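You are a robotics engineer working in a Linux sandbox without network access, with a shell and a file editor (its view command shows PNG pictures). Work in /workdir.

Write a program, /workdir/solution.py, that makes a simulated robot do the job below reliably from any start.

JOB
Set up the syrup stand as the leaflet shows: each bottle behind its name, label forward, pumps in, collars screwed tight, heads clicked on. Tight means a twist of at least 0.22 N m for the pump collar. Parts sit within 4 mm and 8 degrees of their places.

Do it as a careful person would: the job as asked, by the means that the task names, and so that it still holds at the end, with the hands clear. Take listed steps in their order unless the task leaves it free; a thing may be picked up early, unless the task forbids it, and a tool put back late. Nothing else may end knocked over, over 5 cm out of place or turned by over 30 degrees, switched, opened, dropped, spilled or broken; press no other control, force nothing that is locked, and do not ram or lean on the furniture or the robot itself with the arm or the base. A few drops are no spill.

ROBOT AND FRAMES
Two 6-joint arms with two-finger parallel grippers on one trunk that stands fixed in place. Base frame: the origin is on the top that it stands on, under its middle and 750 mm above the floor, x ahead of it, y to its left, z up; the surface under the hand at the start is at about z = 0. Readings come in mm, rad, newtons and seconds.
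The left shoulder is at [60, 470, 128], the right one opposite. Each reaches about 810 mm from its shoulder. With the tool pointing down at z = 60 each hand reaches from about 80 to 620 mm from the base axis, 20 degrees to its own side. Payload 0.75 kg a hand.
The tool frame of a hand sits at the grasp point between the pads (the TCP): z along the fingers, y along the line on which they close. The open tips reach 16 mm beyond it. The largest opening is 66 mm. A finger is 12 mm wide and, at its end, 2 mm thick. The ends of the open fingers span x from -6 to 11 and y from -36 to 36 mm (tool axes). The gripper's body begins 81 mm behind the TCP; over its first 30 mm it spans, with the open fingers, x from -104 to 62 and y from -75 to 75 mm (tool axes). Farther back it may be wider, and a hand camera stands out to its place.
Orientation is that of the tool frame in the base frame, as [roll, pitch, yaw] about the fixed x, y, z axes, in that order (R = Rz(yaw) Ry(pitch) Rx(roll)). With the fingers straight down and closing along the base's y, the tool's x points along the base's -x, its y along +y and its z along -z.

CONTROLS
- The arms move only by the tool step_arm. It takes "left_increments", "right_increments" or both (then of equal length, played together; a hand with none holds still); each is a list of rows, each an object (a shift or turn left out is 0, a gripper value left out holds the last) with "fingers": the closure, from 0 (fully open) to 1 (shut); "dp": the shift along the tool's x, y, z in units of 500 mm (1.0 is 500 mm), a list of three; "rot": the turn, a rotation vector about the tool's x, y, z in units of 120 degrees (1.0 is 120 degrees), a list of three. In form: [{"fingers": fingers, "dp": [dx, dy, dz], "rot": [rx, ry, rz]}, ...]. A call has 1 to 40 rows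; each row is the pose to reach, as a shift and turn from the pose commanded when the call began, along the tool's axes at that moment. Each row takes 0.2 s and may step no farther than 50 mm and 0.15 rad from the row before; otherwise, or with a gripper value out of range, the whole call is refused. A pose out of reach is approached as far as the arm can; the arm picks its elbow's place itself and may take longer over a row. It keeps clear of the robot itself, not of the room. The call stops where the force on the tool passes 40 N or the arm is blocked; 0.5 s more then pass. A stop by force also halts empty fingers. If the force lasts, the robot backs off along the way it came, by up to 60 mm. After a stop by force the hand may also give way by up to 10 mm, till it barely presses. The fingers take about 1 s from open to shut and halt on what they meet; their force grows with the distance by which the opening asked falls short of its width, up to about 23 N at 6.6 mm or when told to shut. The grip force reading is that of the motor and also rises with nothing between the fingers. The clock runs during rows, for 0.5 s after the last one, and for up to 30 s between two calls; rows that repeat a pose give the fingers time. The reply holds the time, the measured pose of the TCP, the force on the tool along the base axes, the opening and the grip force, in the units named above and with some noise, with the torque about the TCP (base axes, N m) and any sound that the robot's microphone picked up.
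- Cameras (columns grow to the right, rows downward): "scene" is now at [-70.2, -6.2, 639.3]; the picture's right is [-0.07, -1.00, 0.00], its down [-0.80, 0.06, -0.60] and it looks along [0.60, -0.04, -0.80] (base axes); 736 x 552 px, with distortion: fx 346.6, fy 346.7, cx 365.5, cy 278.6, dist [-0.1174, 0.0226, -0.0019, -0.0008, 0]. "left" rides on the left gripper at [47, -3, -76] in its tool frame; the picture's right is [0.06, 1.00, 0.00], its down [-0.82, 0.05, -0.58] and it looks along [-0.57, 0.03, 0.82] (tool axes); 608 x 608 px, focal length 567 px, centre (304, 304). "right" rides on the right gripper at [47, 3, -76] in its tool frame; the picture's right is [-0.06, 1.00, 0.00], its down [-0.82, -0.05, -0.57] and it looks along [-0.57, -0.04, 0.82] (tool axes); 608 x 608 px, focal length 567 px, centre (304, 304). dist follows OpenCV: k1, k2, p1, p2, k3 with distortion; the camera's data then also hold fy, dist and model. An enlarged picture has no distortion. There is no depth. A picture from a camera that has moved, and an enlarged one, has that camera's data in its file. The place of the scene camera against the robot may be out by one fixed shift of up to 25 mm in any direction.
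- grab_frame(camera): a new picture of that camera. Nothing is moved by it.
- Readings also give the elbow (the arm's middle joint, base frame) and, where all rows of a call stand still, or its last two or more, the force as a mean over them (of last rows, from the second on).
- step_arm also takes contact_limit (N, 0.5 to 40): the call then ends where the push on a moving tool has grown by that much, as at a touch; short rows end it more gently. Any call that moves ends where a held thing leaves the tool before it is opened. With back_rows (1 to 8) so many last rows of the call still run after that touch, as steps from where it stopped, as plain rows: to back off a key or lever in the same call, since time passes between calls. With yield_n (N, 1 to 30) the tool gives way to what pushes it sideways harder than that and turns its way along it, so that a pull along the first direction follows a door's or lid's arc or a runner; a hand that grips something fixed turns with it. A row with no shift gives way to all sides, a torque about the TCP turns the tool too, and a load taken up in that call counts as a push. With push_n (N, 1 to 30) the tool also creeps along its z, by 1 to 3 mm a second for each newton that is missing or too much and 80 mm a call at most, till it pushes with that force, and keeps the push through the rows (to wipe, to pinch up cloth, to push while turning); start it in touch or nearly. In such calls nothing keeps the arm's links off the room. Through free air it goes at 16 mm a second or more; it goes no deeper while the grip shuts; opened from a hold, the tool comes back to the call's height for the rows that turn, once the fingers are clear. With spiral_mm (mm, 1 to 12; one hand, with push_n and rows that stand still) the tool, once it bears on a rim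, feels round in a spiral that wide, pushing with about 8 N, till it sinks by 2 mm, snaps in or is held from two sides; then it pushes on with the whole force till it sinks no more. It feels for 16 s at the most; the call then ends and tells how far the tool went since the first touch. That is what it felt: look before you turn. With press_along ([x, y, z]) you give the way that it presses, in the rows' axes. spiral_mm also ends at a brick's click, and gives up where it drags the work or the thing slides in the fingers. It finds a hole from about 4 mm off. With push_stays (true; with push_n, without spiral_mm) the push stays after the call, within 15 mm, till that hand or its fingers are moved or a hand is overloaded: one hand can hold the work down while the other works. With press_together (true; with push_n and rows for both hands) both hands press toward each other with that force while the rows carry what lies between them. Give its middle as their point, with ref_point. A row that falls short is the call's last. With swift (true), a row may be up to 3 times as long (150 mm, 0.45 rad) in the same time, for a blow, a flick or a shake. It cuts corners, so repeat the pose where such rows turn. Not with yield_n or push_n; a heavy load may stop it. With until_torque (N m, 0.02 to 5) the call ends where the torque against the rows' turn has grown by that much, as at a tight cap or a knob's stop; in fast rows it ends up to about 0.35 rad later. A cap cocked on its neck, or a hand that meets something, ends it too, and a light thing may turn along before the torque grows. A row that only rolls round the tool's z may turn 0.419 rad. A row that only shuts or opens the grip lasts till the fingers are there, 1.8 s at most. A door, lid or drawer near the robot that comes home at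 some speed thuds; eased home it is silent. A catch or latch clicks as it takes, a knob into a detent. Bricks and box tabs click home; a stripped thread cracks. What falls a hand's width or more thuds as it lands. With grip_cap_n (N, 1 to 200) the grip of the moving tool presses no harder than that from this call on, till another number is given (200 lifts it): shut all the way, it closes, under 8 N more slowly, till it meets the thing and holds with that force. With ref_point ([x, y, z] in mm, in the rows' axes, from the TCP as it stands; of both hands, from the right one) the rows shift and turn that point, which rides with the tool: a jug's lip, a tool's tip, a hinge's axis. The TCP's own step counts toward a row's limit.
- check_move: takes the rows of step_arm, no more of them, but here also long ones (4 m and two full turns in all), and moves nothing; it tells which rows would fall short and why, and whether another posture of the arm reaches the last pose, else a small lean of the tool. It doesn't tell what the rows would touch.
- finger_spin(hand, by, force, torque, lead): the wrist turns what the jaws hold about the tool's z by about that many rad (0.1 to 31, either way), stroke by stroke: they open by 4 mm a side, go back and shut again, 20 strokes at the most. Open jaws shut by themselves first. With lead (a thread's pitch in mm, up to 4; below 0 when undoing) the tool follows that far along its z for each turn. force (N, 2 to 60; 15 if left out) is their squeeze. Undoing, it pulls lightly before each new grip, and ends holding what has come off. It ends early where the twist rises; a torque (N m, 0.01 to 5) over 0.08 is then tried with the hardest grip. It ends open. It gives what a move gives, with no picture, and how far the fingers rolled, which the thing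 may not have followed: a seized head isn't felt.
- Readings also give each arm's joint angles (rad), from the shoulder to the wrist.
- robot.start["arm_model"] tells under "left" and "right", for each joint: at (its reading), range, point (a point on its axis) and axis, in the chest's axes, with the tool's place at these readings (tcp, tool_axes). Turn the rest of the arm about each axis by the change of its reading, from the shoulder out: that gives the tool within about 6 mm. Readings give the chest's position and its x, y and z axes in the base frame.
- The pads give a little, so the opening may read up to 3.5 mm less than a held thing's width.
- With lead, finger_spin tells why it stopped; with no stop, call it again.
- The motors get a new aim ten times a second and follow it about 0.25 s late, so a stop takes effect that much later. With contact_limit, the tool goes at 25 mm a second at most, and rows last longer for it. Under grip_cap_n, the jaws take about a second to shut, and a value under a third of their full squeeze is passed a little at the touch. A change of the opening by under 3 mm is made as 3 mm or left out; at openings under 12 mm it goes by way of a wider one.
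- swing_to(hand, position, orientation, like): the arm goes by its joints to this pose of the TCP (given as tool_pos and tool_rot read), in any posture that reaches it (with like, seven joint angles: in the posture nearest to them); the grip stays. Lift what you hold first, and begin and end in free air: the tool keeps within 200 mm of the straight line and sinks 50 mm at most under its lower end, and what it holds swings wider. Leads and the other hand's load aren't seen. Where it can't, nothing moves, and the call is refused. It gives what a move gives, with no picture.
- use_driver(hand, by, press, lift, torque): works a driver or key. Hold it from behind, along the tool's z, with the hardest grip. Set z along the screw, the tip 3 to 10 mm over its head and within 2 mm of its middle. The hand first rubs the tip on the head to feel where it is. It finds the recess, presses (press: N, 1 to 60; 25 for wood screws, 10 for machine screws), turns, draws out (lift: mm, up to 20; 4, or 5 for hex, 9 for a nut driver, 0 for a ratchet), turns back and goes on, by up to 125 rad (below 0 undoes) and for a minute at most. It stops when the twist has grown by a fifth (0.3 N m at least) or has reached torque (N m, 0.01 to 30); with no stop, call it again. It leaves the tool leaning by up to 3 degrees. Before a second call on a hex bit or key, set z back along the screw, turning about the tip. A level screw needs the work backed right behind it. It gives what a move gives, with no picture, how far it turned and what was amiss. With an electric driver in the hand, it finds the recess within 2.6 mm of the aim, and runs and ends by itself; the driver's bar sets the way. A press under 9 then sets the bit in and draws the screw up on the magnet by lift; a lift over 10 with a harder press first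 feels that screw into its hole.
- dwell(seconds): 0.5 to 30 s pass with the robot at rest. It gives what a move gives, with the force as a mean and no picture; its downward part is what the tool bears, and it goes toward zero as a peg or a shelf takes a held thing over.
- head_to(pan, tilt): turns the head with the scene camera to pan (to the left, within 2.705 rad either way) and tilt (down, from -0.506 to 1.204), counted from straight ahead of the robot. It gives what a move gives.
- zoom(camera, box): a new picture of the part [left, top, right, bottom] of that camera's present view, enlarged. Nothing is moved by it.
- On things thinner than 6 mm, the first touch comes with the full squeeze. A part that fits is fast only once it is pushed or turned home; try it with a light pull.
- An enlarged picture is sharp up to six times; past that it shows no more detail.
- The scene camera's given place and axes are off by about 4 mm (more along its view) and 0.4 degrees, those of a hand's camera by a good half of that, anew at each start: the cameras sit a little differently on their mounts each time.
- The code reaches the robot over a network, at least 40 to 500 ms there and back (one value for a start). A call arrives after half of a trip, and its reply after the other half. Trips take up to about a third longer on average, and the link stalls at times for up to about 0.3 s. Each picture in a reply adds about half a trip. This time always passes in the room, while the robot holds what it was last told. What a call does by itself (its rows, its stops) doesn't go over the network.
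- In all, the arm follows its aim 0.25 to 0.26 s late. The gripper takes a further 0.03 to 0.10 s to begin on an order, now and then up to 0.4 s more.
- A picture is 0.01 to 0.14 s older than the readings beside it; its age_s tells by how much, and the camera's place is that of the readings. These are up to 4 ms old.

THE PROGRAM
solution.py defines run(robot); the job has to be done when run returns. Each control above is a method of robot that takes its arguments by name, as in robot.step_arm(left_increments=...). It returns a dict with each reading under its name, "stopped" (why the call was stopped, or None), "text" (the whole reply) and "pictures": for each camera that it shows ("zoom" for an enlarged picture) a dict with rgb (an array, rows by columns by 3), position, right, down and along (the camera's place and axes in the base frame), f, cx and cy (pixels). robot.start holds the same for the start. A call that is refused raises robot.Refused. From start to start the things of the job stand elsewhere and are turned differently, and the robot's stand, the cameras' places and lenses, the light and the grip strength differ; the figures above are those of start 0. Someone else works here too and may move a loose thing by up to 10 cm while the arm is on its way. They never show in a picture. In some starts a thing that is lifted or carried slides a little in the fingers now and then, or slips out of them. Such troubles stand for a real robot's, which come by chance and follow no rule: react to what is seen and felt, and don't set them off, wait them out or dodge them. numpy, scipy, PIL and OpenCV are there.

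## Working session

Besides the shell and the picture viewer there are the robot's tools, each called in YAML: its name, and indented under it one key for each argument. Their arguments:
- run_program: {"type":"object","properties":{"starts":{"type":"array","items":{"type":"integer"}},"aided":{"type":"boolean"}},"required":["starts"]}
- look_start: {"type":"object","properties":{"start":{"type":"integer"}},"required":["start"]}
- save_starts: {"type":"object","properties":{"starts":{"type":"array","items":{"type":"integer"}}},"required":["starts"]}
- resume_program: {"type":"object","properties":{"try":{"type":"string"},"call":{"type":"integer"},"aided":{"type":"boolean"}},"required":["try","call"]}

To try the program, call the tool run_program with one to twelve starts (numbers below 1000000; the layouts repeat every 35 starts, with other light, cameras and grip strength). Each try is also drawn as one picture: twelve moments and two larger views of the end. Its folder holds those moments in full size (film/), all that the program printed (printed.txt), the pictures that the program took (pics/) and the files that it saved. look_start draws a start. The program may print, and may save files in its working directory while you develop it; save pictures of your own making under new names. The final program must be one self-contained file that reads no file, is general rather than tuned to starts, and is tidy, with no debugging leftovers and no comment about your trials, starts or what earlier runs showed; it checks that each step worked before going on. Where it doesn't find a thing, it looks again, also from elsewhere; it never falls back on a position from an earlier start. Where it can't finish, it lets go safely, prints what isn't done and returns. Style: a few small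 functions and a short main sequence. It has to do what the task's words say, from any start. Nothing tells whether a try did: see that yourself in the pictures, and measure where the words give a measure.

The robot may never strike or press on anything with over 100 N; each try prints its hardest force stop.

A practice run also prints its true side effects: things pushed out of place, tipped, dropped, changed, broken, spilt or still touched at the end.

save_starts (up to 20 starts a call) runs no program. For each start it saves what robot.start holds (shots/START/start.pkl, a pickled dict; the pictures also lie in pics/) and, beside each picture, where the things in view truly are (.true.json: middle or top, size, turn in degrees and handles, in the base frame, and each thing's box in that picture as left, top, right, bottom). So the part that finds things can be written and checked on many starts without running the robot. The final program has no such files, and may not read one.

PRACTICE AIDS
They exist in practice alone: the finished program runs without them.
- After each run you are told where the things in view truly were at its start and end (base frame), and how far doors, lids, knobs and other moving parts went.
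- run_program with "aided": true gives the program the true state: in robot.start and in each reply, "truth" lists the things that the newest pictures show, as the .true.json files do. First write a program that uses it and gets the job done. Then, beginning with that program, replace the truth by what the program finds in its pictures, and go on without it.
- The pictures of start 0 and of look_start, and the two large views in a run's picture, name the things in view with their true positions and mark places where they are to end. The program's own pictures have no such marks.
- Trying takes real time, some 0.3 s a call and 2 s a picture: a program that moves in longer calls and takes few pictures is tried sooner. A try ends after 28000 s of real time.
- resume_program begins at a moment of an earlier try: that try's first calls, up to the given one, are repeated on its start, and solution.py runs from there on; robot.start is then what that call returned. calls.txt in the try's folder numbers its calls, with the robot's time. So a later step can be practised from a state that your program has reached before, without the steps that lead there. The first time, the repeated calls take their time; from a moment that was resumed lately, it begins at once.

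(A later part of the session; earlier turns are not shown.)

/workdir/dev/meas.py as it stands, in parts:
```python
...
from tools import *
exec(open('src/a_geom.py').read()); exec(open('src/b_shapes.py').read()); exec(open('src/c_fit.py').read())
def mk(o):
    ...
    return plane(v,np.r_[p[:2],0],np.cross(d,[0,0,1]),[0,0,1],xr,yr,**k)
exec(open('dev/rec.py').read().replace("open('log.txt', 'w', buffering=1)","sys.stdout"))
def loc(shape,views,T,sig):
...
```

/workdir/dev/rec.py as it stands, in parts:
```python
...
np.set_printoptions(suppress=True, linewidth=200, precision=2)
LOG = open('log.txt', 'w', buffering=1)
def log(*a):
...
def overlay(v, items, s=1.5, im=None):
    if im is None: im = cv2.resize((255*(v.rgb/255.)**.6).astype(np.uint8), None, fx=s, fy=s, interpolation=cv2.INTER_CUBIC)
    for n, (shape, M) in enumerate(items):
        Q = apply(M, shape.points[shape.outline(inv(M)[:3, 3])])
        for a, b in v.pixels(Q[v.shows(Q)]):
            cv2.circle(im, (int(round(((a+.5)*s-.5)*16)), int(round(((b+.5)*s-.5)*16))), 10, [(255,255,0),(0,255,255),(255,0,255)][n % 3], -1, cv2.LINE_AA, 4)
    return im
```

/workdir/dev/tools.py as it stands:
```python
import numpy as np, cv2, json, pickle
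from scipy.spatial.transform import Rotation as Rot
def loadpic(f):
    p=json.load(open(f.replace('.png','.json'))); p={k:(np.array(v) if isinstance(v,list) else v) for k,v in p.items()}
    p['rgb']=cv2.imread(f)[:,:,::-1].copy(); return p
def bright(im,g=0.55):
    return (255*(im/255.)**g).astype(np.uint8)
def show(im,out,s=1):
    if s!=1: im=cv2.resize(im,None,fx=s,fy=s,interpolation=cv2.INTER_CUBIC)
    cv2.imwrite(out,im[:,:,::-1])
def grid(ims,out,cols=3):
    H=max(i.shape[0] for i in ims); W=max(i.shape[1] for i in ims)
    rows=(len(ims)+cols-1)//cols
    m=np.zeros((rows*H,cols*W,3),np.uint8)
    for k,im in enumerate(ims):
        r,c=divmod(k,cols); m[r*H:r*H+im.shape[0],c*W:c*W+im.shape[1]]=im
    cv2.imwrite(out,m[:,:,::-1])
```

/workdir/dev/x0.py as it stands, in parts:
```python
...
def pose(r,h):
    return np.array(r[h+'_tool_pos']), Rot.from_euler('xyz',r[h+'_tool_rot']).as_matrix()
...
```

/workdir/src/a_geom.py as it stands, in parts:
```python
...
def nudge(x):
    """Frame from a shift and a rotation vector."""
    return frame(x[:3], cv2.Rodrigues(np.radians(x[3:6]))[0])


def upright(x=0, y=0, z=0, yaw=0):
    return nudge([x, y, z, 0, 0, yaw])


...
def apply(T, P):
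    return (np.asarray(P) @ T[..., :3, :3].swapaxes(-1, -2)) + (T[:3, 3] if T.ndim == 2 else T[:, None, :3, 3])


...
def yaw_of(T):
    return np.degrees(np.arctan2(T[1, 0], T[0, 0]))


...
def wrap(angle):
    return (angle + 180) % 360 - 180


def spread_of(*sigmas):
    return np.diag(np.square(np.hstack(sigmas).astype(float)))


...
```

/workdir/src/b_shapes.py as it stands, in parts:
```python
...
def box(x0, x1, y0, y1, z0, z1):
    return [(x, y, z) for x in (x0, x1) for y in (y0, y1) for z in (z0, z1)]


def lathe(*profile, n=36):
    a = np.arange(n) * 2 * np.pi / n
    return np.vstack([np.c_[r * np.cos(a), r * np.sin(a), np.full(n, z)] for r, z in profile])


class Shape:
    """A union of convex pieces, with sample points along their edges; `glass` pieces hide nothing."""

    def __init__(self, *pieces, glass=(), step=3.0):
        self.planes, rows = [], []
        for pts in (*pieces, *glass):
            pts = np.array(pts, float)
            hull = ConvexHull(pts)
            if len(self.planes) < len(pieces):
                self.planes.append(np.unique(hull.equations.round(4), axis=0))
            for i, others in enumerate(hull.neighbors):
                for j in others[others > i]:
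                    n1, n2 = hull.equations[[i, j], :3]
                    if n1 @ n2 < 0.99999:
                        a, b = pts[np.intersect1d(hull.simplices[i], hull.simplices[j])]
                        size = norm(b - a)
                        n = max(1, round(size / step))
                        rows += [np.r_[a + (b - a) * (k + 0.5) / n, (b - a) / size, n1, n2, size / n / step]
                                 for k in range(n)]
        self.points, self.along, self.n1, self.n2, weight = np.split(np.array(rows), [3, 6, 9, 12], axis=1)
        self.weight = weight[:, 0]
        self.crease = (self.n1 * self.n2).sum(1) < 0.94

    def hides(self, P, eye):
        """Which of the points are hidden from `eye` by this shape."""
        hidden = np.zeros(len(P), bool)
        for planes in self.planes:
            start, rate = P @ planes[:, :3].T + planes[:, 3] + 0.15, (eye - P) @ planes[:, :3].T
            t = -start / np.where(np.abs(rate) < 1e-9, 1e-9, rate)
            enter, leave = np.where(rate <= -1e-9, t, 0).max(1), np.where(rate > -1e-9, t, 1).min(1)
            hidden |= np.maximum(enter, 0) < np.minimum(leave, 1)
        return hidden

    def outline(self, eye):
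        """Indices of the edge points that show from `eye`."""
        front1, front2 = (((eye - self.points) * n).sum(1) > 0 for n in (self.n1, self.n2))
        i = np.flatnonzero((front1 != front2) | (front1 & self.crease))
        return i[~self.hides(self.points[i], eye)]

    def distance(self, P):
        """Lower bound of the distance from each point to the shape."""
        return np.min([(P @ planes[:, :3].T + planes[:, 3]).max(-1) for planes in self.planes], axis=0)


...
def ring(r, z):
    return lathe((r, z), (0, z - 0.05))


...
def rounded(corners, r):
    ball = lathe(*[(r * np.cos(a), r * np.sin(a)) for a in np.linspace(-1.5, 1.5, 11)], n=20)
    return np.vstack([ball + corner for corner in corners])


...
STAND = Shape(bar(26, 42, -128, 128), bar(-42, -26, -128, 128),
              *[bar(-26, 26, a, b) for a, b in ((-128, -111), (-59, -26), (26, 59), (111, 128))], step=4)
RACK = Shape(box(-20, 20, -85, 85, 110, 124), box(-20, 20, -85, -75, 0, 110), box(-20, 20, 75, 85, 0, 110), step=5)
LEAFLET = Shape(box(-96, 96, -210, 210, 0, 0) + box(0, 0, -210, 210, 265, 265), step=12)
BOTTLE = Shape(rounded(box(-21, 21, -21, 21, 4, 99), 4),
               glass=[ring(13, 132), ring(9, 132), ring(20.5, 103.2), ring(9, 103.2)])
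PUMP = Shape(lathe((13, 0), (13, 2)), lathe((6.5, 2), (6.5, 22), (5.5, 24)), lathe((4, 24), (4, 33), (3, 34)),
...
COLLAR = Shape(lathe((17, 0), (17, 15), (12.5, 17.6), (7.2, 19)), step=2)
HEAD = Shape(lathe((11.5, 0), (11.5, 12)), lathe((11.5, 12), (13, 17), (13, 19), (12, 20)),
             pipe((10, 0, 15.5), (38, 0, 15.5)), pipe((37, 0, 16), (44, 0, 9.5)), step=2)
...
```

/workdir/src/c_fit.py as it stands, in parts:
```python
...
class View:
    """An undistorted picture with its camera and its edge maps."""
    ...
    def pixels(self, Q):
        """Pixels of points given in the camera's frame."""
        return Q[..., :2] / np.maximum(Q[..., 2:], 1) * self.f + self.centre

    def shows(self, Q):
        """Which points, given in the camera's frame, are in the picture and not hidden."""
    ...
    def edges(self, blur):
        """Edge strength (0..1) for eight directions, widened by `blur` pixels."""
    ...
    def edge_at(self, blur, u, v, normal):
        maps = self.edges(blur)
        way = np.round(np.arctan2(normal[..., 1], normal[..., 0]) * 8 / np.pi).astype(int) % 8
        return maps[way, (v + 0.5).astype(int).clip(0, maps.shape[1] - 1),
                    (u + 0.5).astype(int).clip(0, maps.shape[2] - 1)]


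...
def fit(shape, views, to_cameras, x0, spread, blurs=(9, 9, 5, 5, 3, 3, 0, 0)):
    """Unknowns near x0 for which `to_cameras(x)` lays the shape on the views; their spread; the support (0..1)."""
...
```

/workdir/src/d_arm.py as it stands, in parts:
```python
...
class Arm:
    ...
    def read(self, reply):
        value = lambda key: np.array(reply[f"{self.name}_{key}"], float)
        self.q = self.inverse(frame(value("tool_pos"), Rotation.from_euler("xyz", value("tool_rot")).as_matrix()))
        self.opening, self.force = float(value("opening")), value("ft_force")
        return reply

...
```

View /workdir/tmp/a.png

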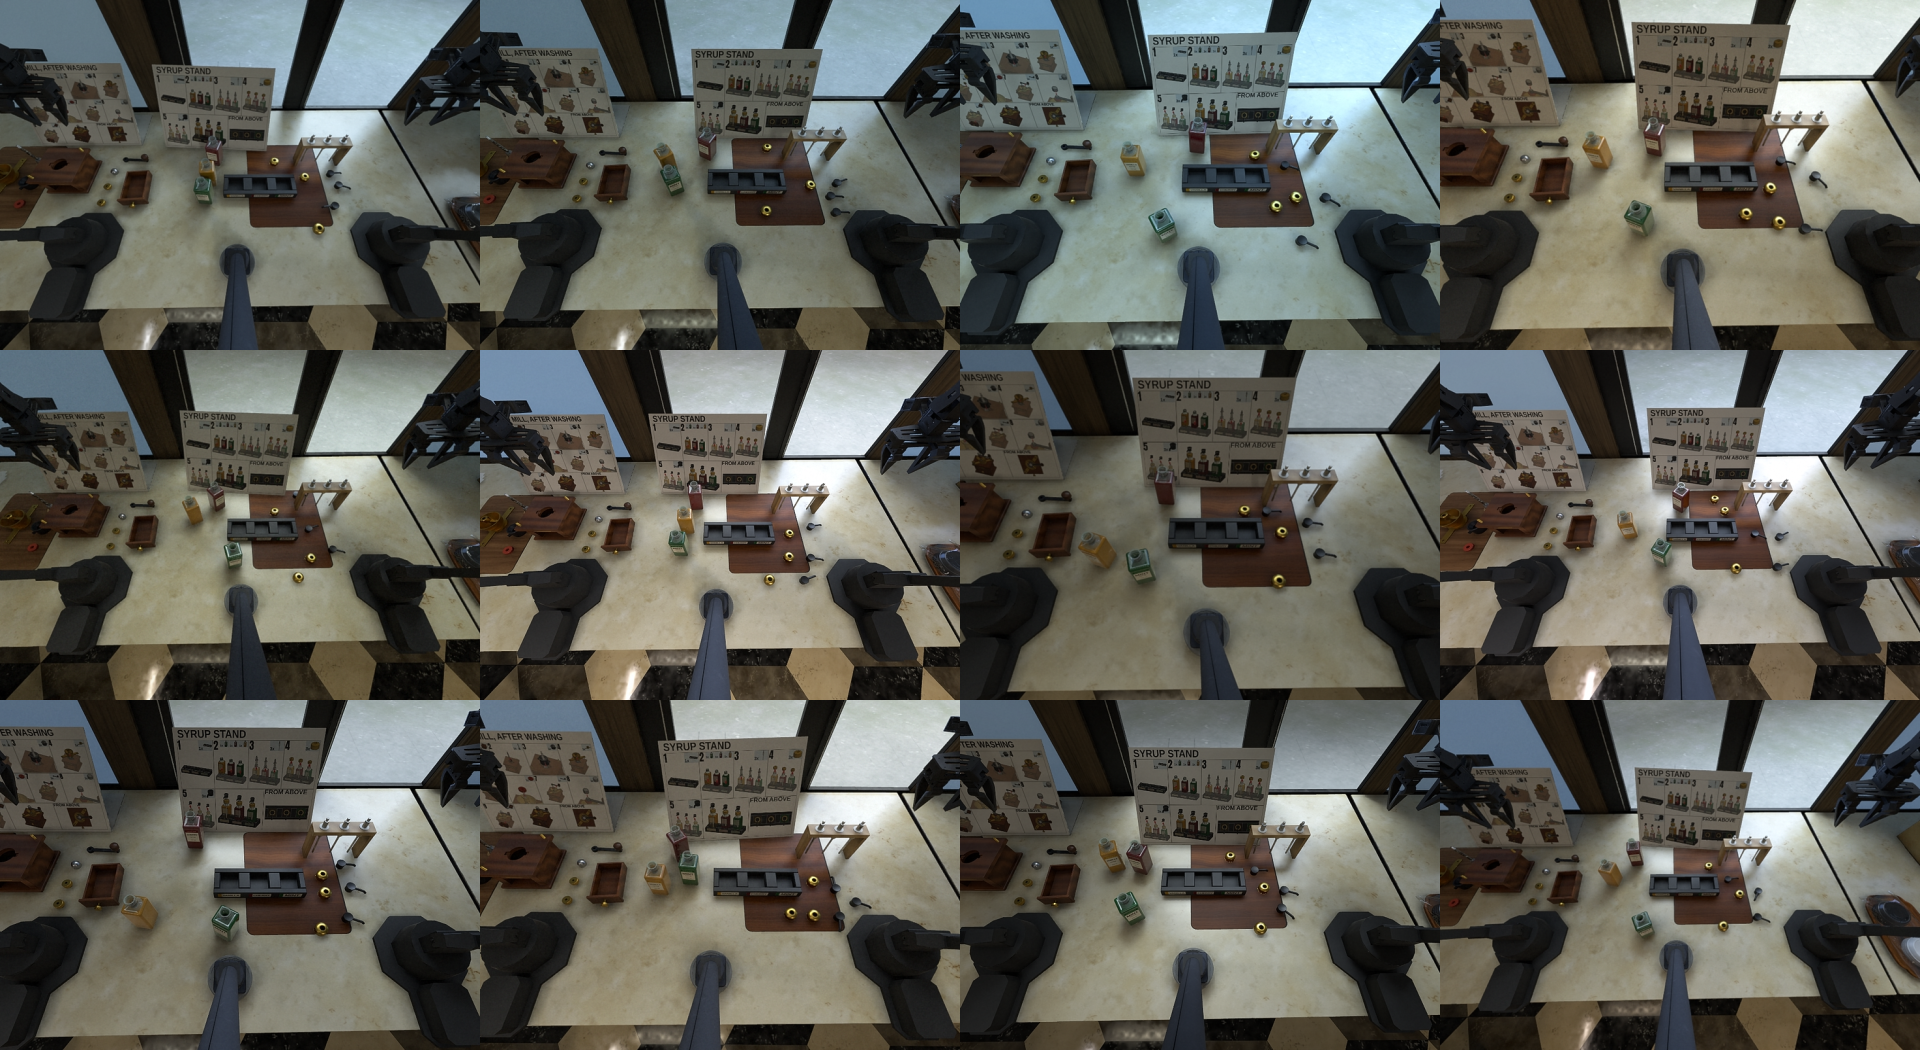

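```bash
cd /workdir; python3 - <<'E'
import re
s=open('src/b_shapes.py').read()
a=s.index('class Shape'); b=s.index('    def hides')
s=s[:a]+'''class Shape:
    """A union of convex pieces, with sample points along their edges.

    `lines` are seen but hide nothing; `blanks` are solid but show no edges."""

    def __init__(self, *pieces, lines=(), blanks=(), step=3.0):
        self.planes = [np.unique(ConvexHull(pts).equations.round(4), axis=0) for pts in (*pieces, *blanks)]
        rows = []
        for pts in map(np.array, (*pieces, *lines)):
            hull = ConvexHull(pts)
            for i, others in enumerate(hull.neighbors):
                for j in others[others > i]:
                    n1, n2 = hull.equations[[i, j], :3]
                    if n1 @ n2 < 0.99999:
                        a, b = pts[np.intersect1d(hull.simplices[i], hull.simplices[j])]
                        size = norm(b - a)
                        n = max(1, round(size / step))
                        rows += [np.r_[a + (b - a) * (k + 0.5) / n, (b - a) / size, n1, n2, size / n / step]
                                 for k in range(n)]
        self.points, self.along, self.n1, self.n2, weight = np.split(np.array(rows), [3, 6, 9, 12], axis=1)
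        self.weight = weight[:, 0]
        self.crease = (self.n1 * self.n2).sum(1) < 0.94
        self.sparse = self.points[np.unique(self.points // 14, axis=0, return_index=True)[1]]

'''+s[b:]
a=s.index('    def distance'); b=s.index('def bar')
s=s[:a]+'''    def distance(self, P, far=70):
        """Lower bound of the distance from each point to the shape."""
        d = np.full(P.shape[:-1], float(far))
        near = ((P > self.sparse.min(0) - far) & (P < self.sparse.max(0) + far)).all(-1)
        d[near] = np.min([(P[near] @ planes[:, :3].T + planes[:, 3]).max(-1) for planes in self.planes], axis=0)
        return d


'''+s[b:]
s=s.replace('''BOTTLE = Shape(rounded(box(-21, 21, -21, 21, 4, 99), 4),
               glass=[ring(13, 132), ring(9, 132), ring(20.5, 103.2), ring(9, 103.2)])''','''BOTTLE = Shape(rounded(box(-21, 21, -21, 21, 4, 99), 4), lines=[ring(13, 132), ring(9, 132), ring(20.5, 103.2)],
               blanks=[lathe((13, 103), (13, 131.8), n=12)])''')
s=s.replace("np.linspace(-1.5, 1.5, 11)], n=20)","np.linspace(-1.5, 1.5, 11)], n=20)")
open('src/b_shapes.py','w').write(s)
E
cat >> src/c_fit.py <<'E'


def scan(shape, view, spots, yaws, step):
    """Rows (score, x, y, yaw) that tell how well the shape, stood on each spot, lies on the view's edges."""
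    rows, to_camera = [np.zeros((0, 4))], inv(view.pose)
    for tile in np.unique(spots // (25 * step), axis=0):
        here = spots[(spots // (25 * step) == tile).all(1)]
        middle = here.mean(0)
        blur, scores = int(np.clip(step * view.f / apply(to_camera, middle)[2], 3, 15)) | 1, []
        for yaw in yaws:
            M = to_camera @ upright(*middle, yaw)
            i = shape.outline(inv(M)[:3, 3])
            Q = apply(M, shape.points[i])
            t = view.pixels(apply(M, shape.points[i] + shape.along[i])) - view.pixels(Q)
            u, v = view.pixels(np.float32(Q) + np.float32((here - middle) @ view.pose[:3, :3])[:, None]).T
            scores.append(shape.weight[i] @ view.edge_at(blur, u, v, t[:, None, ::-1] * [1, -1]) / shape.weight[i].sum())
        rows.append(np.c_[np.max(scores, 0), here[:, :2], np.take(yaws, np.argmax(scores, 0))])
    return np.vstack(rows)
E
cat > dev/data.py <<'E'
import json,glob,pickle,sys,time
sys.path.insert(0,'dev')
from tools import *
for f in ('a_geom','b_shapes','c_fit'): exec(open(f'src/{f}.py').read())
exec(open('dev/rec.py').read().replace("open('log.txt', 'w', buffering=1)","sys.stdout"))
def pose_of(t):
    n=t['name']; c=np.array(t['centre'],float); yaw=wrap(t['yaw']-90)
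    if 'head' in n: c[:2]-=16.5*np.array([np.cos(np.radians(yaw)),np.sin(np.radians(yaw))])
    return c[0],c[1],(124 if n=='dip pump' else 0),yaw
def truth(s):
    out={}
    for t in json.load(open(f'shots/{s%35}/pics/000_scene.true.json'))['things']+json.load(open(f'shots/{s%35}/pics/000_right.true.json'))['things']+json.load(open(f'shots/{s%35}/pics/000_left.true.json'))['things']:
        k={'dip pump':'pump','pump collar':'collar','pump head':'head'}.get(t['name'],'bottle' if t['name'].endswith(' syrup') else None)
        if k and pose_of(t) not in out.setdefault(k,[]): out[k].append(pose_of(t))
    y=np.mean([p[1] for p in out['pump']]); out['rack']=[(383,y,0,0)]; out['stand']=[(263,y+230,0,0)]
    return out
STARTS=(4,5,7,9,10,12,15,20,23,25,28,30)
def views(s):
    d=pickle.load(open(f'runs/019_start{s}/out.pkl','rb')); return {k:View(d[k]) for k in ('all','L','R')}
def peaks(rows,gap,n):
    out=[]
    while len(rows) and len(out)<n:
        b=rows[rows[:,0].argmax()]; out.append(b); rows=rows[norm(rows[:,1:3]-b[1:3],axis=1)>gap]
    return out
def spots(x0,x1,y0,y1,step): return np.mgrid[x0:x1:step,y0:y1:step,0:1].reshape(3,-1).T.astype(float)
E
cat > tmp/s1.py <<'E'
exec(open('dev/data.py').read())
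for s in STARTS:
    V=views(s); tr=truth(s); t=time.time()
    for name,shape,area,step,yaws in (('stand',STAND,(120,420,-280,150),6,range(-21,22,3)),('rack',RACK,(200,480,-480,0),6,range(-20,21,5)),('leaflet',LEAFLET,(400,680,-300,300),10,range(-20,21,4))):
        P=peaks(scan(shape,V['all'],spots(*area,step),yaws,step),30,3)
        print(s,name,np.round(P[0],2),np.round(P[1],2),tr.get(name,[''])[0], '%.1f'%(time.time()-t))
E
python3 tmp/s1.py
```

```text
4 stand [  0.85 252.   -82.     0.  ] [  0.69 252.     8.     0.  ] (263, np.float64(-80.0), 0, 0) 2.5
4 rack [   0.81  374.   -312.      0.  ] [  0.63 458.   -36.    -5.  ] (383, np.float64(-310.0), 0, 0) 2.9
4 leaflet [  0.79 580.    80.     0.  ] [  0.69 540.    80.    -8.  ]  3.0
5 stand [  0.81 264.   -94.     0.  ] [   0.63  264.   -184.      0.  ] (263, np.float64(-80.0), 0, 0) 2.6
5 rack [   0.81  386.   -330.      0.  ] [  0.6 386.  -66.    5. ] (383, np.float64(-310.0), 0, 0) 3.0
5 leaflet [   0.8  620.  -130.     0. ] [   0.67  580.   -130.     12.  ]  3.1
7 stand [  0.82 276.   -82.     0.  ] [   0.61  270.   -118.      3.  ] (263, np.float64(-80.0), 0, 0) 2.7
7 rack [   0.79  398.   -318.      0.  ] [   0.64  386.   -114.     -5.  ] (383, np.float64(-310.0), 0, 0) 3.1
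7 leaflet [  0.84 610.   -80.     4.  ] [  0.76 560.   -70.     0.  ]  3.2
9 stand [  0.82 276.   -94.     0.  ] [   0.61  276.   -148.      0.  ] (263, np.float64(-80.0), 0, 0) 2.5
9 rack [   0.81  398.   -324.      0.  ] [   0.62  380.   -132.      0.  ] (383, np.float64(-310.0), 0, 0) 2.9
9 leaflet [  0.85 610.   -90.     0.  ] [  0.75 550.   -80.     8.  ]  3.1
10 stand [  0.82 276.   -88.     0.  ] [  0.66 246.   -94.    12.  ] (263, np.float64(-80.0), 0, 0) 2.5
10 rack [   0.8  398.  -324.     0. ] [  0.65 278.   -48.     5.  ] (383, np.float64(-310.0), 0, 0) 2.9
10 leaflet [  0.79 610.     0.     0.  ] [  0.67 560.    10.    -4.  ]  3.0
12 stand [  0.83 258.   -76.     0.  ] [   0.65  258.   -136.      0.  ] (263, np.float64(-80.0), 0, 0) 2.4
12 rack [   0.82  380.   -312.      0.  ] [  0.61 260.   -36.     5.  ] (383, np.float64(-310.0), 0, 0) 2.8
12 leaflet [  0.78 610.    30.     4.  ] [  0.68 570.    30.    -8.  ]  2.9
15 stand [  0.83 258.   -52.     0.  ] [   0.62  258.   -106.      0.  ] (263, np.float64(-30.0), 0, 0) 2.3
15 rack [   0.75  374.   -276.      0.  ] [   0.59  410.   -144.      0.  ] (383, np.float64(-260.0), 0, 0) 2.7
15 leaflet [  0.82 580.   -40.     0.  ] [  0.72 550.   -50.    16.  ]  2.8
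20 stand [  0.83 276.   -88.     0.  ] [  0.66 246.   -94.    12.  ] (263, np.float64(-80.0), 0, 0) 2.6
20 rack [   0.79  392.   -318.      0.  ] [   0.64  362.   -120.      5.  ] (383, np.float64(-310.0), 0, 0) 3.0
20 leaflet [   0.8  640.  -110.     4. ] [   0.67  610.   -100.      8.  ]  3.1
23 stand [  0.83 258.   -64.     0.  ] [   0.64  258.   -148.      0.  ] (263, np.float64(-80.0), 0, 0) 2.4
23 rack [   0.79  380.   -294.      0.  ] [   0.59  386.   -144.      0.  ] (383, np.float64(-310.0), 0, 0) 2.8
23 leaflet [  0.85 610.   -30.     4.  ] [  0.81 560.   -30.    -4.  ]  3.0
25 stand [   0.83  264.   -118.      0.  ] [   0.63  258.   -148.      3.  ] (263, np.float64(-130.0), 0, 0) 2.4
25 rack [   0.78  380.   -348.      0.  ] [   0.58  410.   -354.     15.  ] (383, np.float64(-360.0), 0, 0) 2.9
25 leaflet [  0.84 600.   -50.     4.  ] [  0.81 540.   -50.     0.  ]  3.0
28 stand [  0.85 264.   -16.     0.  ] [   0.66  264.   -106.      0.  ] (263, np.float64(-30.0), 0, 0) 2.6
28 rack [   0.8  386.  -246.     0. ] [   0.6  446.  -120.     0. ] (383, np.float64(-260.0), 0, 0) 3.0
28 leaflet [  0.77 570.   -10.     0.  ] [  0.66 520.   -10.     0.  ]  3.1
30 stand [  0.83 246.   -28.     0.  ] [   0.67  246.   -112.      0.  ] (263, np.float64(-30.0), 0, 0) 2.5
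30 rack [   0.8  368.  -252.     0. ] [  0.64 350.   -72.     5.  ] (383, np.float64(-260.0), 0, 0) 2.9
30 leaflet [  0.74 590.   -60.     0.  ] [  0.65 530.   -30.    -4.  ]  3.0
```

```bash
cd /workdir; grep -l "syrup leaflet" shots/*/pics/*.true.json | while read f; do python3 -c "
import json,sys
for t in json.load(open('$f'))['things']:
    if 'leaflet' in t['name'] or 'stand' in t['name']: print('$f',t)"; done; cat > tmp/s2.py <<'E'
exec(open('dev/data.py').read())
ims=[]
for s in (4,5,23,25):
    v=views(s)['all']
    P=peaks(scan(LEAFLET,v,spots(400,680,-300,300,10),range(-20,21,4),10),30,2)
    it=[]
    for p in P:
        T=upright(p[1],p[2],0,p[3])
        x,c,sup=fit(LEAFLET,[v],lambda x:[inv(v.pose)@T@nudge(x)],np.zeros(6),spread_of([10,10,10,.3,.3,3])); T=T@nudge(x); print(s,T[:3,3],yaw_of(T),sup)
        it.append((LEAFLET,inv(v.pose)@T))
    ims.append(overlay(v,it,2)[100:600,400:1150])
grid(ims,'tmp/a.png',2)
E
python3 tmp/s2.py
```

```text
shots/18/pics/000_left.true.json {'name': 'syrup stand', 'centre': [263.0, -30.0, 17.0], 'size': [256.0, 84.0, 34.0], 'yaw': -90.0, 'tilt': 0, 'foot_top_z': [0.0, 34.0], 'box': [0, 0, 437, 83]}
shots/18/pics/000_left.true.json {'name': 'syrup leaflet', 'centre': [547.0, -60.0, 133.0], 'size': [420.0, 193.0, 265.0], 'yaw': -87.0, 'tilt': 0, 'foot_top_z': [0.0, 265.0], 'box': [0, 272, 484, 608]}
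shots/18/pics/000_right.true.json {'name': 'syrup stand', 'centre': [263.0, -30.0, 17.0], 'size': [256.0, 84.0, 34.0], 'yaw': -90.0, 'tilt': 0, 'foot_top_z': [0.0, 34.0]}
shots/18/pics/000_right.true.json {'name': 'syrup leaflet', 'centre': [547.0, -60.0, 133.0], 'size': [420.0, 193.0, 265.0], 'yaw': -87.0, 'tilt': 0, 'foot_top_z': [0.0, 265.0], 'box': [483, 155, 608, 596]}
shots/18/pics/000_scene.true.json {'name': 'syrup stand', 'centre': [263.0, -30.0, 17.0], 'size': [256.0, 84.0, 34.0], 'yaw': -90.0, 'tilt': 0, 'foot_top_z': [0.0, 34.0], 'box': [304, 299, 462, 355]}
shots/18/pics/000_scene.true.json {'name': 'syrup leaflet', 'centre': [547.0, -60.0, 133.0], 'size': [420.0, 193.0, 265.0], 'yaw': -87.0, 'tilt': 0, 'foot_top_z': [0.0, 265.0], 'box': [276, 79, 512, 252]}
4 [577.45  81.3    5.06] -3.1540554570718564 0.7112850483349777
4 [542.4   83.18  -7.9 ] -3.4835018317554156 0.7164376910638462
5 [ 620.7  -126.24    1.63] -0.6308583585868132 0.7564369271440831
5 [ 601.95 -125.91   11.34] 0.8177024078065606 0.6222873358494153
23 [617.05 -35.21  -1.87] 0.14303327862177437 0.752067577211937
23 [573.16 -32.21 -10.56] 0.4665964792459221 0.850023642527739
25 [600.13 -48.16  -0.98] 3.5077173889042705 0.7549333656775606
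25 [549.62 -48.01  -5.64] 3.1120213183138086 0.7473597591609219
```

View /workdir/tmp/a.png

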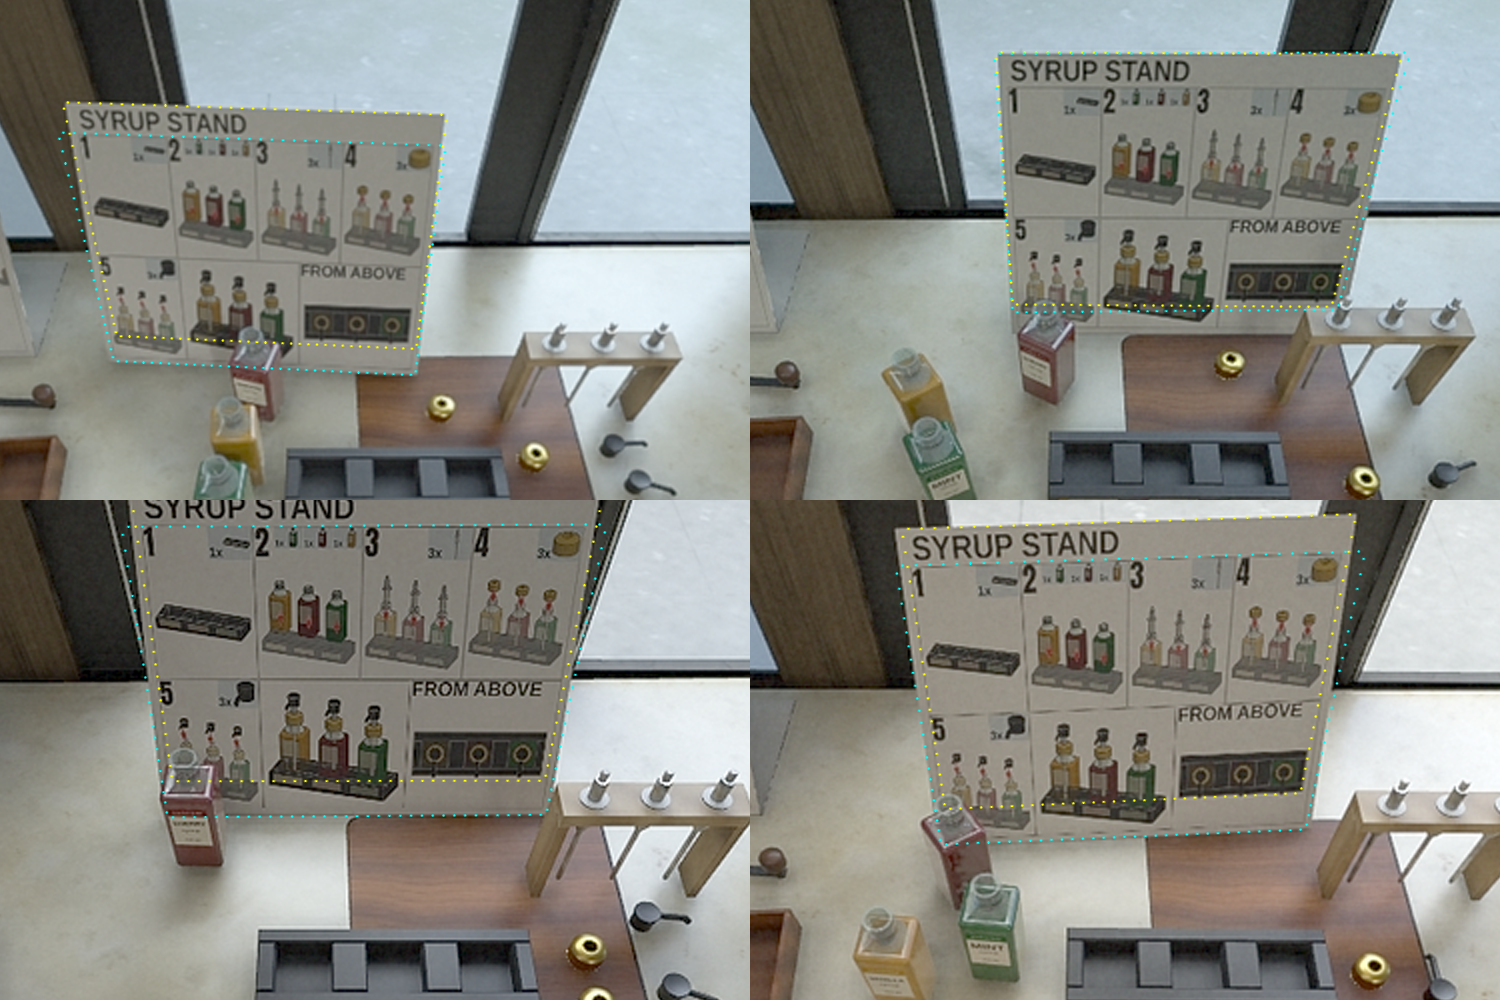

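```bash
cd /workdir; sed -i 's/box(0, 0, -210, 210, 265, 265)/box(38, 38, -210, 210, 265, 265)/' src/b_shapes.py; cat > tmp/s3.py <<'E'
exec(open('dev/data.py').read())
OUT={}
for s in STARTS:
    V=views(s); tr=truth(s); t=time.time()
    p=peaks(scan(STAND,V['all'],spots(120,420,-280,150,6),range(-21,22,3),6),30,1)[0]
    S=upright(p[1],p[2],0,p[3]); vs=list(V.values()); C=vs[0].pose
    x,c,sup=fit(STAND,vs,lambda x:[inv(C@nudge(x))@S@upright(yaw=x[6])]*3,np.zeros(7),spread_of([12]*3,[.4]*3,3))
    # world := true stand for the test
    W=upright(*tr['stand'][0])@inv(S@upright(yaw=x[6]))
    for v in vs: v.pose=W@C@nudge(x)
    print(s,'stand',np.round(x,2),round(sup,2),'cam',vs[0].pose[:3,3]-C[:3,3])
    th=[(STAND,upright(*tr['stand'][0]))]
    for name,shape,area,step,yaws in (('rack',RACK,(200,480,-480,0),6,range(-20,21,5)),('leaflet',LEAFLET,(400,680,-300,300),10,range(-20,21,4))):
        P=peaks(scan(shape,V['all'],spots(*area,step),yaws,step),30,2); p=P[0]
        T=upright(p[1],p[2],0,p[3])
        x,c,sup=fit(shape,vs,lambda x:[inv(v.pose)@T@nudge(x) for v in vs],np.zeros(6),spread_of([6,6,2,.01,.01,3])); T=T@nudge(x)
        print('   ',name,np.round([P[0][0],P[1][0]],2),T[:3,3],round(yaw_of(T),1),round(sup,2),tr.get(name,[''])[0][:2]); th.append((shape,T))
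    OUT[s]=(vs[0].pose,[T for _,T in th])
pickle.dump(OUT,open('tmp/world.pkl','wb'))
E
python3 tmp/s3.py
```

```text
4 stand [ 3.43 -3.96  2.62 -0.18 -0.08  0.07  0.08] 0.88 cam [15.85 -0.96 -0.3 ]
    rack [0.8  0.63] [ 385.68 -310.84   -3.14] 0.0 0.86 (383, np.float64(-310.0))
    leaflet [0.79 0.65] [548.63  83.18  -0.88] -3.4 0.78 
5 stand [-3.78 -3.73 -2.95 -0.43  0.08 -0.08 -0.15] 0.9 cam [ 0.52 16.9   4.41]
    rack [0.81 0.59] [ 384.6  -311.28   -2.05] -0.3 0.89 (383, np.float64(-310.0))
    leaflet [0.83 0.61] [ 571.65 -109.42   -2.14] -0.4 0.77 
7 stand [-0.49 -4.71  6.59 -0.22 -0.11  0.05  0.1 ] 0.9 cam [-5.49  3.08 -3.37]
    rack [0.79 0.65] [ 384.05 -310.87   -1.42] -0.1 0.89 (383, np.float64(-310.0))
    leaflet [0.84 0.68] [557.81 -68.99   1.21] 1.6 0.74 
9 stand [ 3.36 -3.73  0.98 -0.34 -0.12  0.09  0.1 ] 0.87 cam [-9.11 11.28  1.  ]
    rack [0.8  0.62] [ 384.76 -310.56   -1.97] 0.1 0.86 (383, np.float64(-310.0))
    leaflet [0.81 0.76] [559.23 -75.8    0.68] -2.2 0.73 
10 stand [-1.95 -6.61 -4.15 -0.46 -0.11  0.05  0.44] 0.89 cam [-8.63 12.64  6.88]
    rack [0.81 0.65] [ 384.4  -311.03   -1.25] 0.2 0.85 (383, np.float64(-310.0))
    leaflet [0.82 0.66] [557.23   8.06  -1.69] -4.5 0.79 
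12 stand [ 0.13 -5.96 -1.2  -0.51 -0.19  0.1   0.05] 0.88 cam [ 9.64 -3.84  4.01]
    rack [0.82 0.62] [ 384.58 -310.86   -1.6 ] -0.0 0.88 (383, np.float64(-310.0))
    leaflet [0.82 0.68] [569.33  31.09  -1.83] -0.9 0.79 
15 stand [ 2.79 -4.32 -4.59 -0.32 -0.11  0.08 -0.02] 0.85 cam [ 6.46 19.08  6.13]
    rack [0.76 0.58] [ 384.39 -260.52   -1.99] 0.0 0.85 (383, np.float64(-260.0))
    leaflet [0.81 0.7 ] [548.68 -21.82   1.23] -0.1 0.7 
20 stand [ 0.29 -7.12 -4.63 -0.49 -0.16  0.09  0.03] 0.88 cam [-9.08  7.9   7.56]
    rack [0.8  0.66] [ 384.6  -310.66   -1.82] 0.2 0.85 (383, np.float64(-310.0))
    leaflet [0.76 0.62] [581.33 -94.62  -2.27] -0.0 0.76 
23 stand [ 1.34 -3.82 -3.   -0.46 -0.02  0.02  0.09] 0.9 cam [  6.93 -16.82   4.5 ]
    rack [0.78 0.58] [ 385.71 -310.79   -3.85] 0.1 0.93 (383, np.float64(-310.0))
    leaflet [0.88 0.72] [570.26 -49.83  -1.66] -0.7 0.81 
25 stand [ 1.56 -5.55  1.83 -0.34 -0.01 -0.   -0.45] 0.88 cam [  3.83 -16.21   1.16]
    rack [0.77 0.63] [ 385.02 -360.91   -2.5 ] -0.0 0.85 (383, np.float64(-360.0))
    leaflet [0.87 0.72] [542.9  -58.74   0.1 ] 3.7 0.82 
28 stand [-0.95 -2.13 -0.25 -0.13 -0.12  0.06  0.16] 0.89 cam [  0.77 -12.11   1.28]
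    rack [0.79 0.6 ] [ 384.73 -260.32   -1.79] -0.4 0.89 (383, np.float64(-260.0))
    leaflet [0.78 0.68] [523.53 -23.6   -0.97] -0.6 0.75 
30 stand [  3.09   1.55 -12.65  -0.11  -0.12   0.1    0.14] 0.87 cam [ 9.43 -4.28 10.21]
    rack [0.79 0.64] [ 384.55 -260.23   -2.09] 0.0 0.86 (383, np.float64(-260.0))
    leaflet [0.82 0.64] [557.52 -57.15  -1.78] -4.8 0.75 
```

```bash
cd /workdir; cat > tmp/s4.py <<'E'
exec(open('dev/data.py').read())
W=pickle.load(open('tmp/world.pkl','rb'))
BODY=[(Shape(lathe((101/.924,0),(101/.924,10),n=8),lathe((68,0),(68,130),n=12)),upright(60,s*470,0,22.5)) for s in (-1,1)]+[(Shape(lathe((55,0),(55,15),n=12),box(-25,25,-25,25,0,560)),upright())]
R={}
for s in STARTS:
    V=views(s); tr=truth(s); t=time.time(); del V['all']
    for v in V.values(): v.pose=W[s][0]; v.blockers=list(zip((STAND,RACK,LEAFLET),W[s][1]))+BODY
    for name,shape,step,yaws,h in (('bottle',BOTTLE,4,range(0,90,10),100),('collar',COLLAR,3,[0],15),('head',HEAD,3,range(0,360,10),18)):
        rows=[]
        for k,v in V.items():
            S=spots(20,480,*((-70,370) if k=='L' else (-500,-40)),step); S=S[v.shows(apply(inv(v.pose),S+[0,0,h]))]
            rows.append(scan(shape,v,S,yaws,step))
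        out=[]
        for p in peaks(np.vstack(rows),30,7):
            T=upright(p[1],p[2],0,p[3]); vs=[V['L' if p[2]>-55 else 'R']]
            x,c,sup=fit(shape,vs,lambda x:[inv(v.pose)@T@nudge(x) for v in vs],np.zeros(6),spread_of([2,2,1,.01,.01,4]),(3,0)); T=T@nudge(x)
            d=[norm(T[:2,3]-q[:2]) for q in tr[name]]; q=tr[name][np.argmin(d)]
            ok=min(d)<10; dy=wrap(yaw_of(T)-q[3]); dy={'bottle':(dy+45)%90-45,'collar':0,'head':dy}[name]
            out.append('%s%.2f/%.2f'%('*' if ok else '',p[0],sup)+('(%.0f,%.0f)'%(min(d),dy) if ok else '[%.0f,%.0f]'%tuple(T[:2,3])))
            R.setdefault((s,name),[]).append((ok,T,p[0],sup))
        print(s,name,' '.join(out[:6]),'%.0fs'%(time.time()-t))
pickle.dump(R,open('tmp/cands.pkl','wb'))
E
python3 tmp/s4.py
```

```text
4 bottle 0.50/0.51[359,-264] 0.47/0.42[333,-249] 0.47/0.38[236,-204] 0.45/0.48[363,-340] 0.43/0.31[193,327] 0.42/0.43[21,-393] 2s
4 collar *0.89/0.87(1,0) *0.86/0.87(0,0) 0.67/0.66[391,368] 0.62/0.51[431,-326] 0.59/0.53[247,-387] 0.55/0.57[321,-345] 3s
4 head *0.79/0.83(1,-2) *0.77/0.88(1,1) *0.77/0.83(1,-5) 0.77/0.60[108,-263] 0.73/0.67[398,368] 0.72/0.62[305,-256] 12s
5 bottle *0.78/0.77(1,-3) *0.70/0.75(1,-3) 0.64/0.68[292,176] 0.55/0.46[196,139] 0.53/0.50[19,-394] 0.52/0.45[55,-396] 2s
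5 collar *0.88/0.96(1,0) 0.82/0.81[319,190] 0.71/0.65[251,169] 0.66/0.57[393,368] 0.66/0.69[289,163] 0.64/0.68[422,228] 3s
5 head 0.82/0.63[254,-300] *0.80/0.87(1,-3) *0.78/0.81(1,-1) *0.77/0.86(1,-1) 0.74/0.75[319,190] 0.73/0.71[399,367] 13s
7 bottle *0.84/0.71(2,2) *0.74/0.78(2,5) 0.53/0.47[121,97] 0.52/0.41[60,73] 0.50/0.34[148,-229] 0.49/0.57[277,-166] 3s
7 collar *0.90/0.83(1,0) *0.88/0.95(0,0) 0.79/0.81[142,107] 0.67/0.68[392,368] 0.64/0.45[68,-271] 0.63/0.58[369,214] 3s
7 head *0.82/0.93(1,-2) *0.81/0.83(1,-1) 0.80/0.52[142,107] *0.79/0.84(1,-2) 0.78/0.57[174,-218] 0.76/0.55[202,-279] 14s
9 bottle *0.81/0.61(0,0) *0.74/0.75(0,14) 0.55/0.37[168,-196] 0.52/0.44[164,-146] 0.52/0.43[45,-397] 0.51/0.49[20,-416] 2s
9 collar *0.88/0.81(1,0) *0.87/0.77(1,0) *0.86/0.79(1,0) 0.76/0.81[172,124] 0.67/0.57[395,370] 0.63/0.64[401,268] 3s
9 head *0.82/0.83(1,-3) *0.79/0.86(1,-1) 0.77/0.56[229,-248] 0.77/0.70[172,124] *0.76/0.81(0,-3) 0.76/0.59[151,-169] 14s
10 bottle *0.77/0.72(1,-3) 0.60/0.56[20,-418] 0.58/0.59[55,-401] 0.53/0.46[99,-404] 0.53/0.40[363,129] 0.51/0.47[361,-268] 3s
10 collar *0.92/0.94(1,0) *0.85/0.77(0,0) 0.70/0.63[465,112] 0.68/0.48[390,368] 0.66/0.65[415,213] 0.65/0.57[263,-260] 3s
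10 head *0.83/0.81(1,-0) 0.79/0.61[150,-245] *0.78/0.87(1,-1) 0.73/0.64[83,-191] 0.73/0.66[398,366] 0.69/0.64[218,-191] 14s
12 bottle 0.50/0.51[365,-268] 0.50/0.39[202,-223] 0.47/0.49[220,-165] 0.46/0.43[188,342] 0.45/0.35[364,-323] 0.45/0.51[331,-244] 3s
12 collar *0.93/0.94(1,0) *0.90/0.93(1,0) *0.86/0.84(0,0) 0.68/0.68[392,367] 0.65/0.51[82,-289] 0.64/0.55[291,-362] 3s
12 head *0.86/0.92(1,-0) *0.82/0.82(1,-2) 0.81/0.65[266,-272] *0.79/0.86(0,-2) 0.75/0.62[92,-174] 0.74/0.65[172,-252] 13s
15 bottle *0.82/0.70(2,5) *0.79/0.82(1,3) *0.77/0.64(2,-8) 0.53/0.53[360,107] 0.52/0.45[103,139] 0.51/0.57[426,122] 2s
15 collar *0.87/0.87(1,0) 0.72/0.50[197,189] 0.64/0.55[196,-306] 0.63/0.66[448,171] 0.63/0.63[250,322] 0.61/0.68[153,154] 3s
15 head 0.80/0.63[197,184] *0.79/0.84(1,-2) 0.74/0.63[128,-182] 0.71/0.63[176,157] 0.70/0.67[251,322] 0.67/0.57[143,151] 12s
20 bottle *0.72/0.77(2,4) *0.53/0.67(8,44) 0.50/0.50[364,-268] 0.48/0.45[229,170] 0.47/0.42[367,-328] 0.46/0.33[112,63] 2s
20 collar *0.88/0.76(0,0) 0.68/0.59[238,-371] 0.67/0.57[318,204] 0.65/0.54[393,371] 0.64/0.62[113,-330] 0.61/0.59[269,200] 3s
20 head *0.82/0.81(1,-1) *0.82/0.85(1,0) *0.80/0.84(1,-0) 0.78/0.68[116,-188] 0.75/0.74[338,222] 0.71/0.70[399,367] 13s
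23 bottle *0.80/0.67(2,-2) 0.56/0.36[177,-219] 0.52/0.46[163,-67] 0.52/0.39[117,-256] 0.52/0.44[197,-152] 0.51/0.43[191,326] 2s
23 collar *0.87/0.84(1,0) *0.87/0.79(0,0) *0.84/0.89(1,0) 0.69/0.69[392,369] 0.68/0.69[212,283] 0.64/0.59[321,-331] 3s
23 head 0.81/0.56[236,-266] *0.80/0.91(1,-4) *0.79/0.91(1,-4) 0.78/0.56[296,-267] 0.78/0.72[209,280] *0.77/0.83(0,-1) 12s
25 bottle 0.56/0.54[161,-196] 0.55/0.42[196,-204] 0.54/0.35[146,-365] 0.53/0.38[186,-245] 0.53/0.48[196,-117] 0.52/0.50[164,-117] 3s
25 collar *0.89/0.84(1,0) *0.87/0.83(0,0) *0.87/0.80(0,0) 0.63/0.69[218,-232] 0.62/0.63[129,-347] 0.59/0.57[213,-107] 3s
25 head *0.81/0.80(0,-1) *0.80/0.84(0,9) 0.77/0.65[166,-221] *0.77/0.83(0,-4) 0.77/0.48[272,-304] 0.75/0.55[160,-286] 13s
28 bottle *0.84/0.82(1,3) 0.53/0.42[112,144] 0.52/0.52[407,-152] 0.50/0.40[356,-273] 0.49/0.28[176,189] 0.48/0.42[357,-221] 2s
28 collar *0.92/0.93(1,0) *0.90/0.92(0,0) *0.89/0.94(0,0) 0.80/0.63[208,216] 0.68/0.83[428,314] 0.67/0.60[190,190] 3s
28 head *0.84/0.87(1,-3) *0.82/0.87(0,-2) *0.81/0.81(1,-2) 0.80/0.63[208,212] 0.79/0.52[115,-191] 0.78/0.75[367,-121] 13s
30 bottle *0.85/0.81(2,6) *0.75/0.75(1,-12) 0.54/0.38[57,90] 0.51/0.50[435,-156] 0.50/0.48[365,-278] 0.49/0.33[125,121] 2s
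30 collar *0.89/0.76(0,0) *0.88/0.89(0,0) 0.78/0.67[134,128] 0.68/0.49[129,-284] 0.64/0.56[287,-203] 0.63/0.59[356,274] 3s
30 head 0.81/0.63[133,124] *0.81/0.78(1,-1) *0.80/0.91(1,-1) 0.80/0.59[107,-159] *0.78/0.89(0,-1) 0.78/0.53[228,-233] 13s
```

```bash
cd /workdir; sed -i 's/box(-25,25,-25,25,0,560)/box(-25,25,-25,25,0,0)+box(-100,-45,-25,25,400,400)/' tmp/s4.py; sed -i "s/for p in peaks(np.vstack(rows),30,7)/for p in peaks(np.vstack(rows),30,9)/; s/out\[:6\]/out[:5]/" tmp/s4.py; python3 tmp/s4.py | grep -v head
```

```text
4 bottle *0.73/0.78(2,5) *0.68/0.78(1,5) *0.67/0.76(1,3) 0.59/0.54[416,98] 0.58/0.49[451,99] 4s
4 collar *0.89/0.87(1,0) *0.88/0.76(1,0) *0.86/0.87(0,0) 0.73/0.81[290,136] 0.73/0.58[398,98] 4s
5 bottle *0.82/0.85(0,7) *0.78/0.77(1,-3) *0.70/0.75(1,-3) 0.64/0.68[292,176] 0.56/0.60[420,60] 4s
5 collar *0.90/0.85(1,0) *0.88/0.96(1,0) *0.88/0.84(0,0) 0.82/0.81[319,190] 0.72/0.62[472,50] 5s
7 bottle *0.88/0.81(1,4) *0.85/0.67(1,-2) *0.74/0.78(2,5) 0.62/0.58[356,2] 0.62/0.56[450,4] 4s
7 collar *0.90/0.83(1,0) *0.88/0.95(0,0) *0.83/0.93(1,0) 0.78/0.81[142,107] 0.67/0.68[392,368] 5s
9 bottle *0.81/0.61(0,0) *0.75/0.75(1,7) *0.74/0.75(0,14) 0.63/0.53[405,91] 0.55/0.37[168,-196] 4s
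9 collar *0.88/0.81(1,0) *0.87/0.77(1,0) *0.86/0.79(1,0) 0.76/0.81[172,124] 0.74/0.72[465,122] 5s
10 bottle *0.87/0.76(2,-4) *0.78/0.85(1,-8) *0.77/0.72(1,-3) 0.71/0.54[98,23] 0.66/0.59[170,28] 3s
10 collar *0.92/0.94(1,0) *0.87/0.88(1,0) *0.85/0.77(0,0) 0.84/0.61[198,24] 0.70/0.70[474,99] 4s
12 bottle *0.84/0.84(1,2) *0.82/0.71(3,11) *0.75/0.83(0,3) 0.67/0.69[437,89] 0.58/0.56[374,75] 4s
12 collar *0.93/0.94(1,0) *0.90/0.93(1,0) *0.86/0.84(0,0) 0.72/0.78[266,157] 0.68/0.66[354,122] 5s
15 bottle *0.82/0.70(2,5) *0.79/0.82(1,3) *0.77/0.64(2,-8) 0.53/0.53[360,107] 0.52/0.45[103,139] 4s
15 collar *0.87/0.75(1,0) *0.86/0.87(1,0) *0.86/0.87(1,0) 0.72/0.50[197,189] 0.64/0.55[196,-306] 5s
20 bottle *0.83/0.79(1,9) *0.81/0.68(2,0) *0.72/0.77(2,4) 0.61/0.54[347,-5] 0.54/0.44[300,1] 4s
20 collar *0.90/0.69(1,0) *0.88/0.76(0,0) *0.85/0.91(1,0) 0.77/0.84[212,70] 0.75/0.68[463,-15] 5s
23 bottle *0.84/0.73(2,3) *0.83/0.85(1,3) *0.80/0.67(2,-2) 0.58/0.43[151,22] 0.58/0.60[391,108] 4s
23 collar *0.87/0.84(1,0) *0.87/0.79(0,0) *0.84/0.89(1,0) 0.81/0.89[173,17] 0.70/0.54[142,9] 4s
25 bottle *0.81/0.80(2,4) *0.76/0.78(2,5) *0.69/0.72(1,-7) 0.60/0.58[339,90] 0.57/0.55[403,107] 4s
25 collar *0.89/0.84(1,0) *0.87/0.83(0,0) *0.87/0.80(0,0) 0.71/0.67[365,90] 0.70/0.62[336,76] 4s
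28 bottle *0.84/0.74(1,3) *0.81/0.79(0,13) *0.74/0.75(0,4) 0.53/0.44[112,146] 0.52/0.49[408,-152] 4s
28 collar *0.92/0.93(1,0) *0.90/0.89(0,0) *0.89/0.94(0,0) 0.80/0.63[208,216] 0.69/0.83[419,207] 4s
30 bottle *0.85/0.69(2,2) *0.78/0.74(1,3) *0.75/0.70(2,-15) 0.57/0.54[354,150] 0.53/0.51[56,90] 3s
30 collar *0.89/0.76(0,0) *0.88/0.89(0,0) *0.85/0.89(0,0) 0.78/0.55[130,130] 0.72/0.66[467,180] 4s
```

```bash
cd /workdir; cat > tmp/s5.py <<'E'
exec(open('dev/data.py').read())
W=pickle.load(open('tmp/world.pkl','rb'))
ims=[];raw=[]
for s in (9,30,28):
    v=views(s)['L']; v.pose=W[s][0]; tr=truth(s)
    for q in tr['bottle']:
        T=upright(*q); im=overlay(v,[(BOTTLE,inv(v.pose)@T)],3); im0=overlay(v,[],3)
        c=(v.pixels(apply(inv(v.pose)@T,[0,0,70]))*3).astype(int)
        ims.append(im[max(c[1]-180,0):c[1]+180,max(c[0]-105,0):c[0]+105]); raw.append(im0[max(c[1]-180,0):c[1]+180,max(c[0]-105,0):c[0]+105])
grid(raw+ims,'tmp/a.png',9)
E
python3 tmp/s5.py
```

```text
(no output)
```

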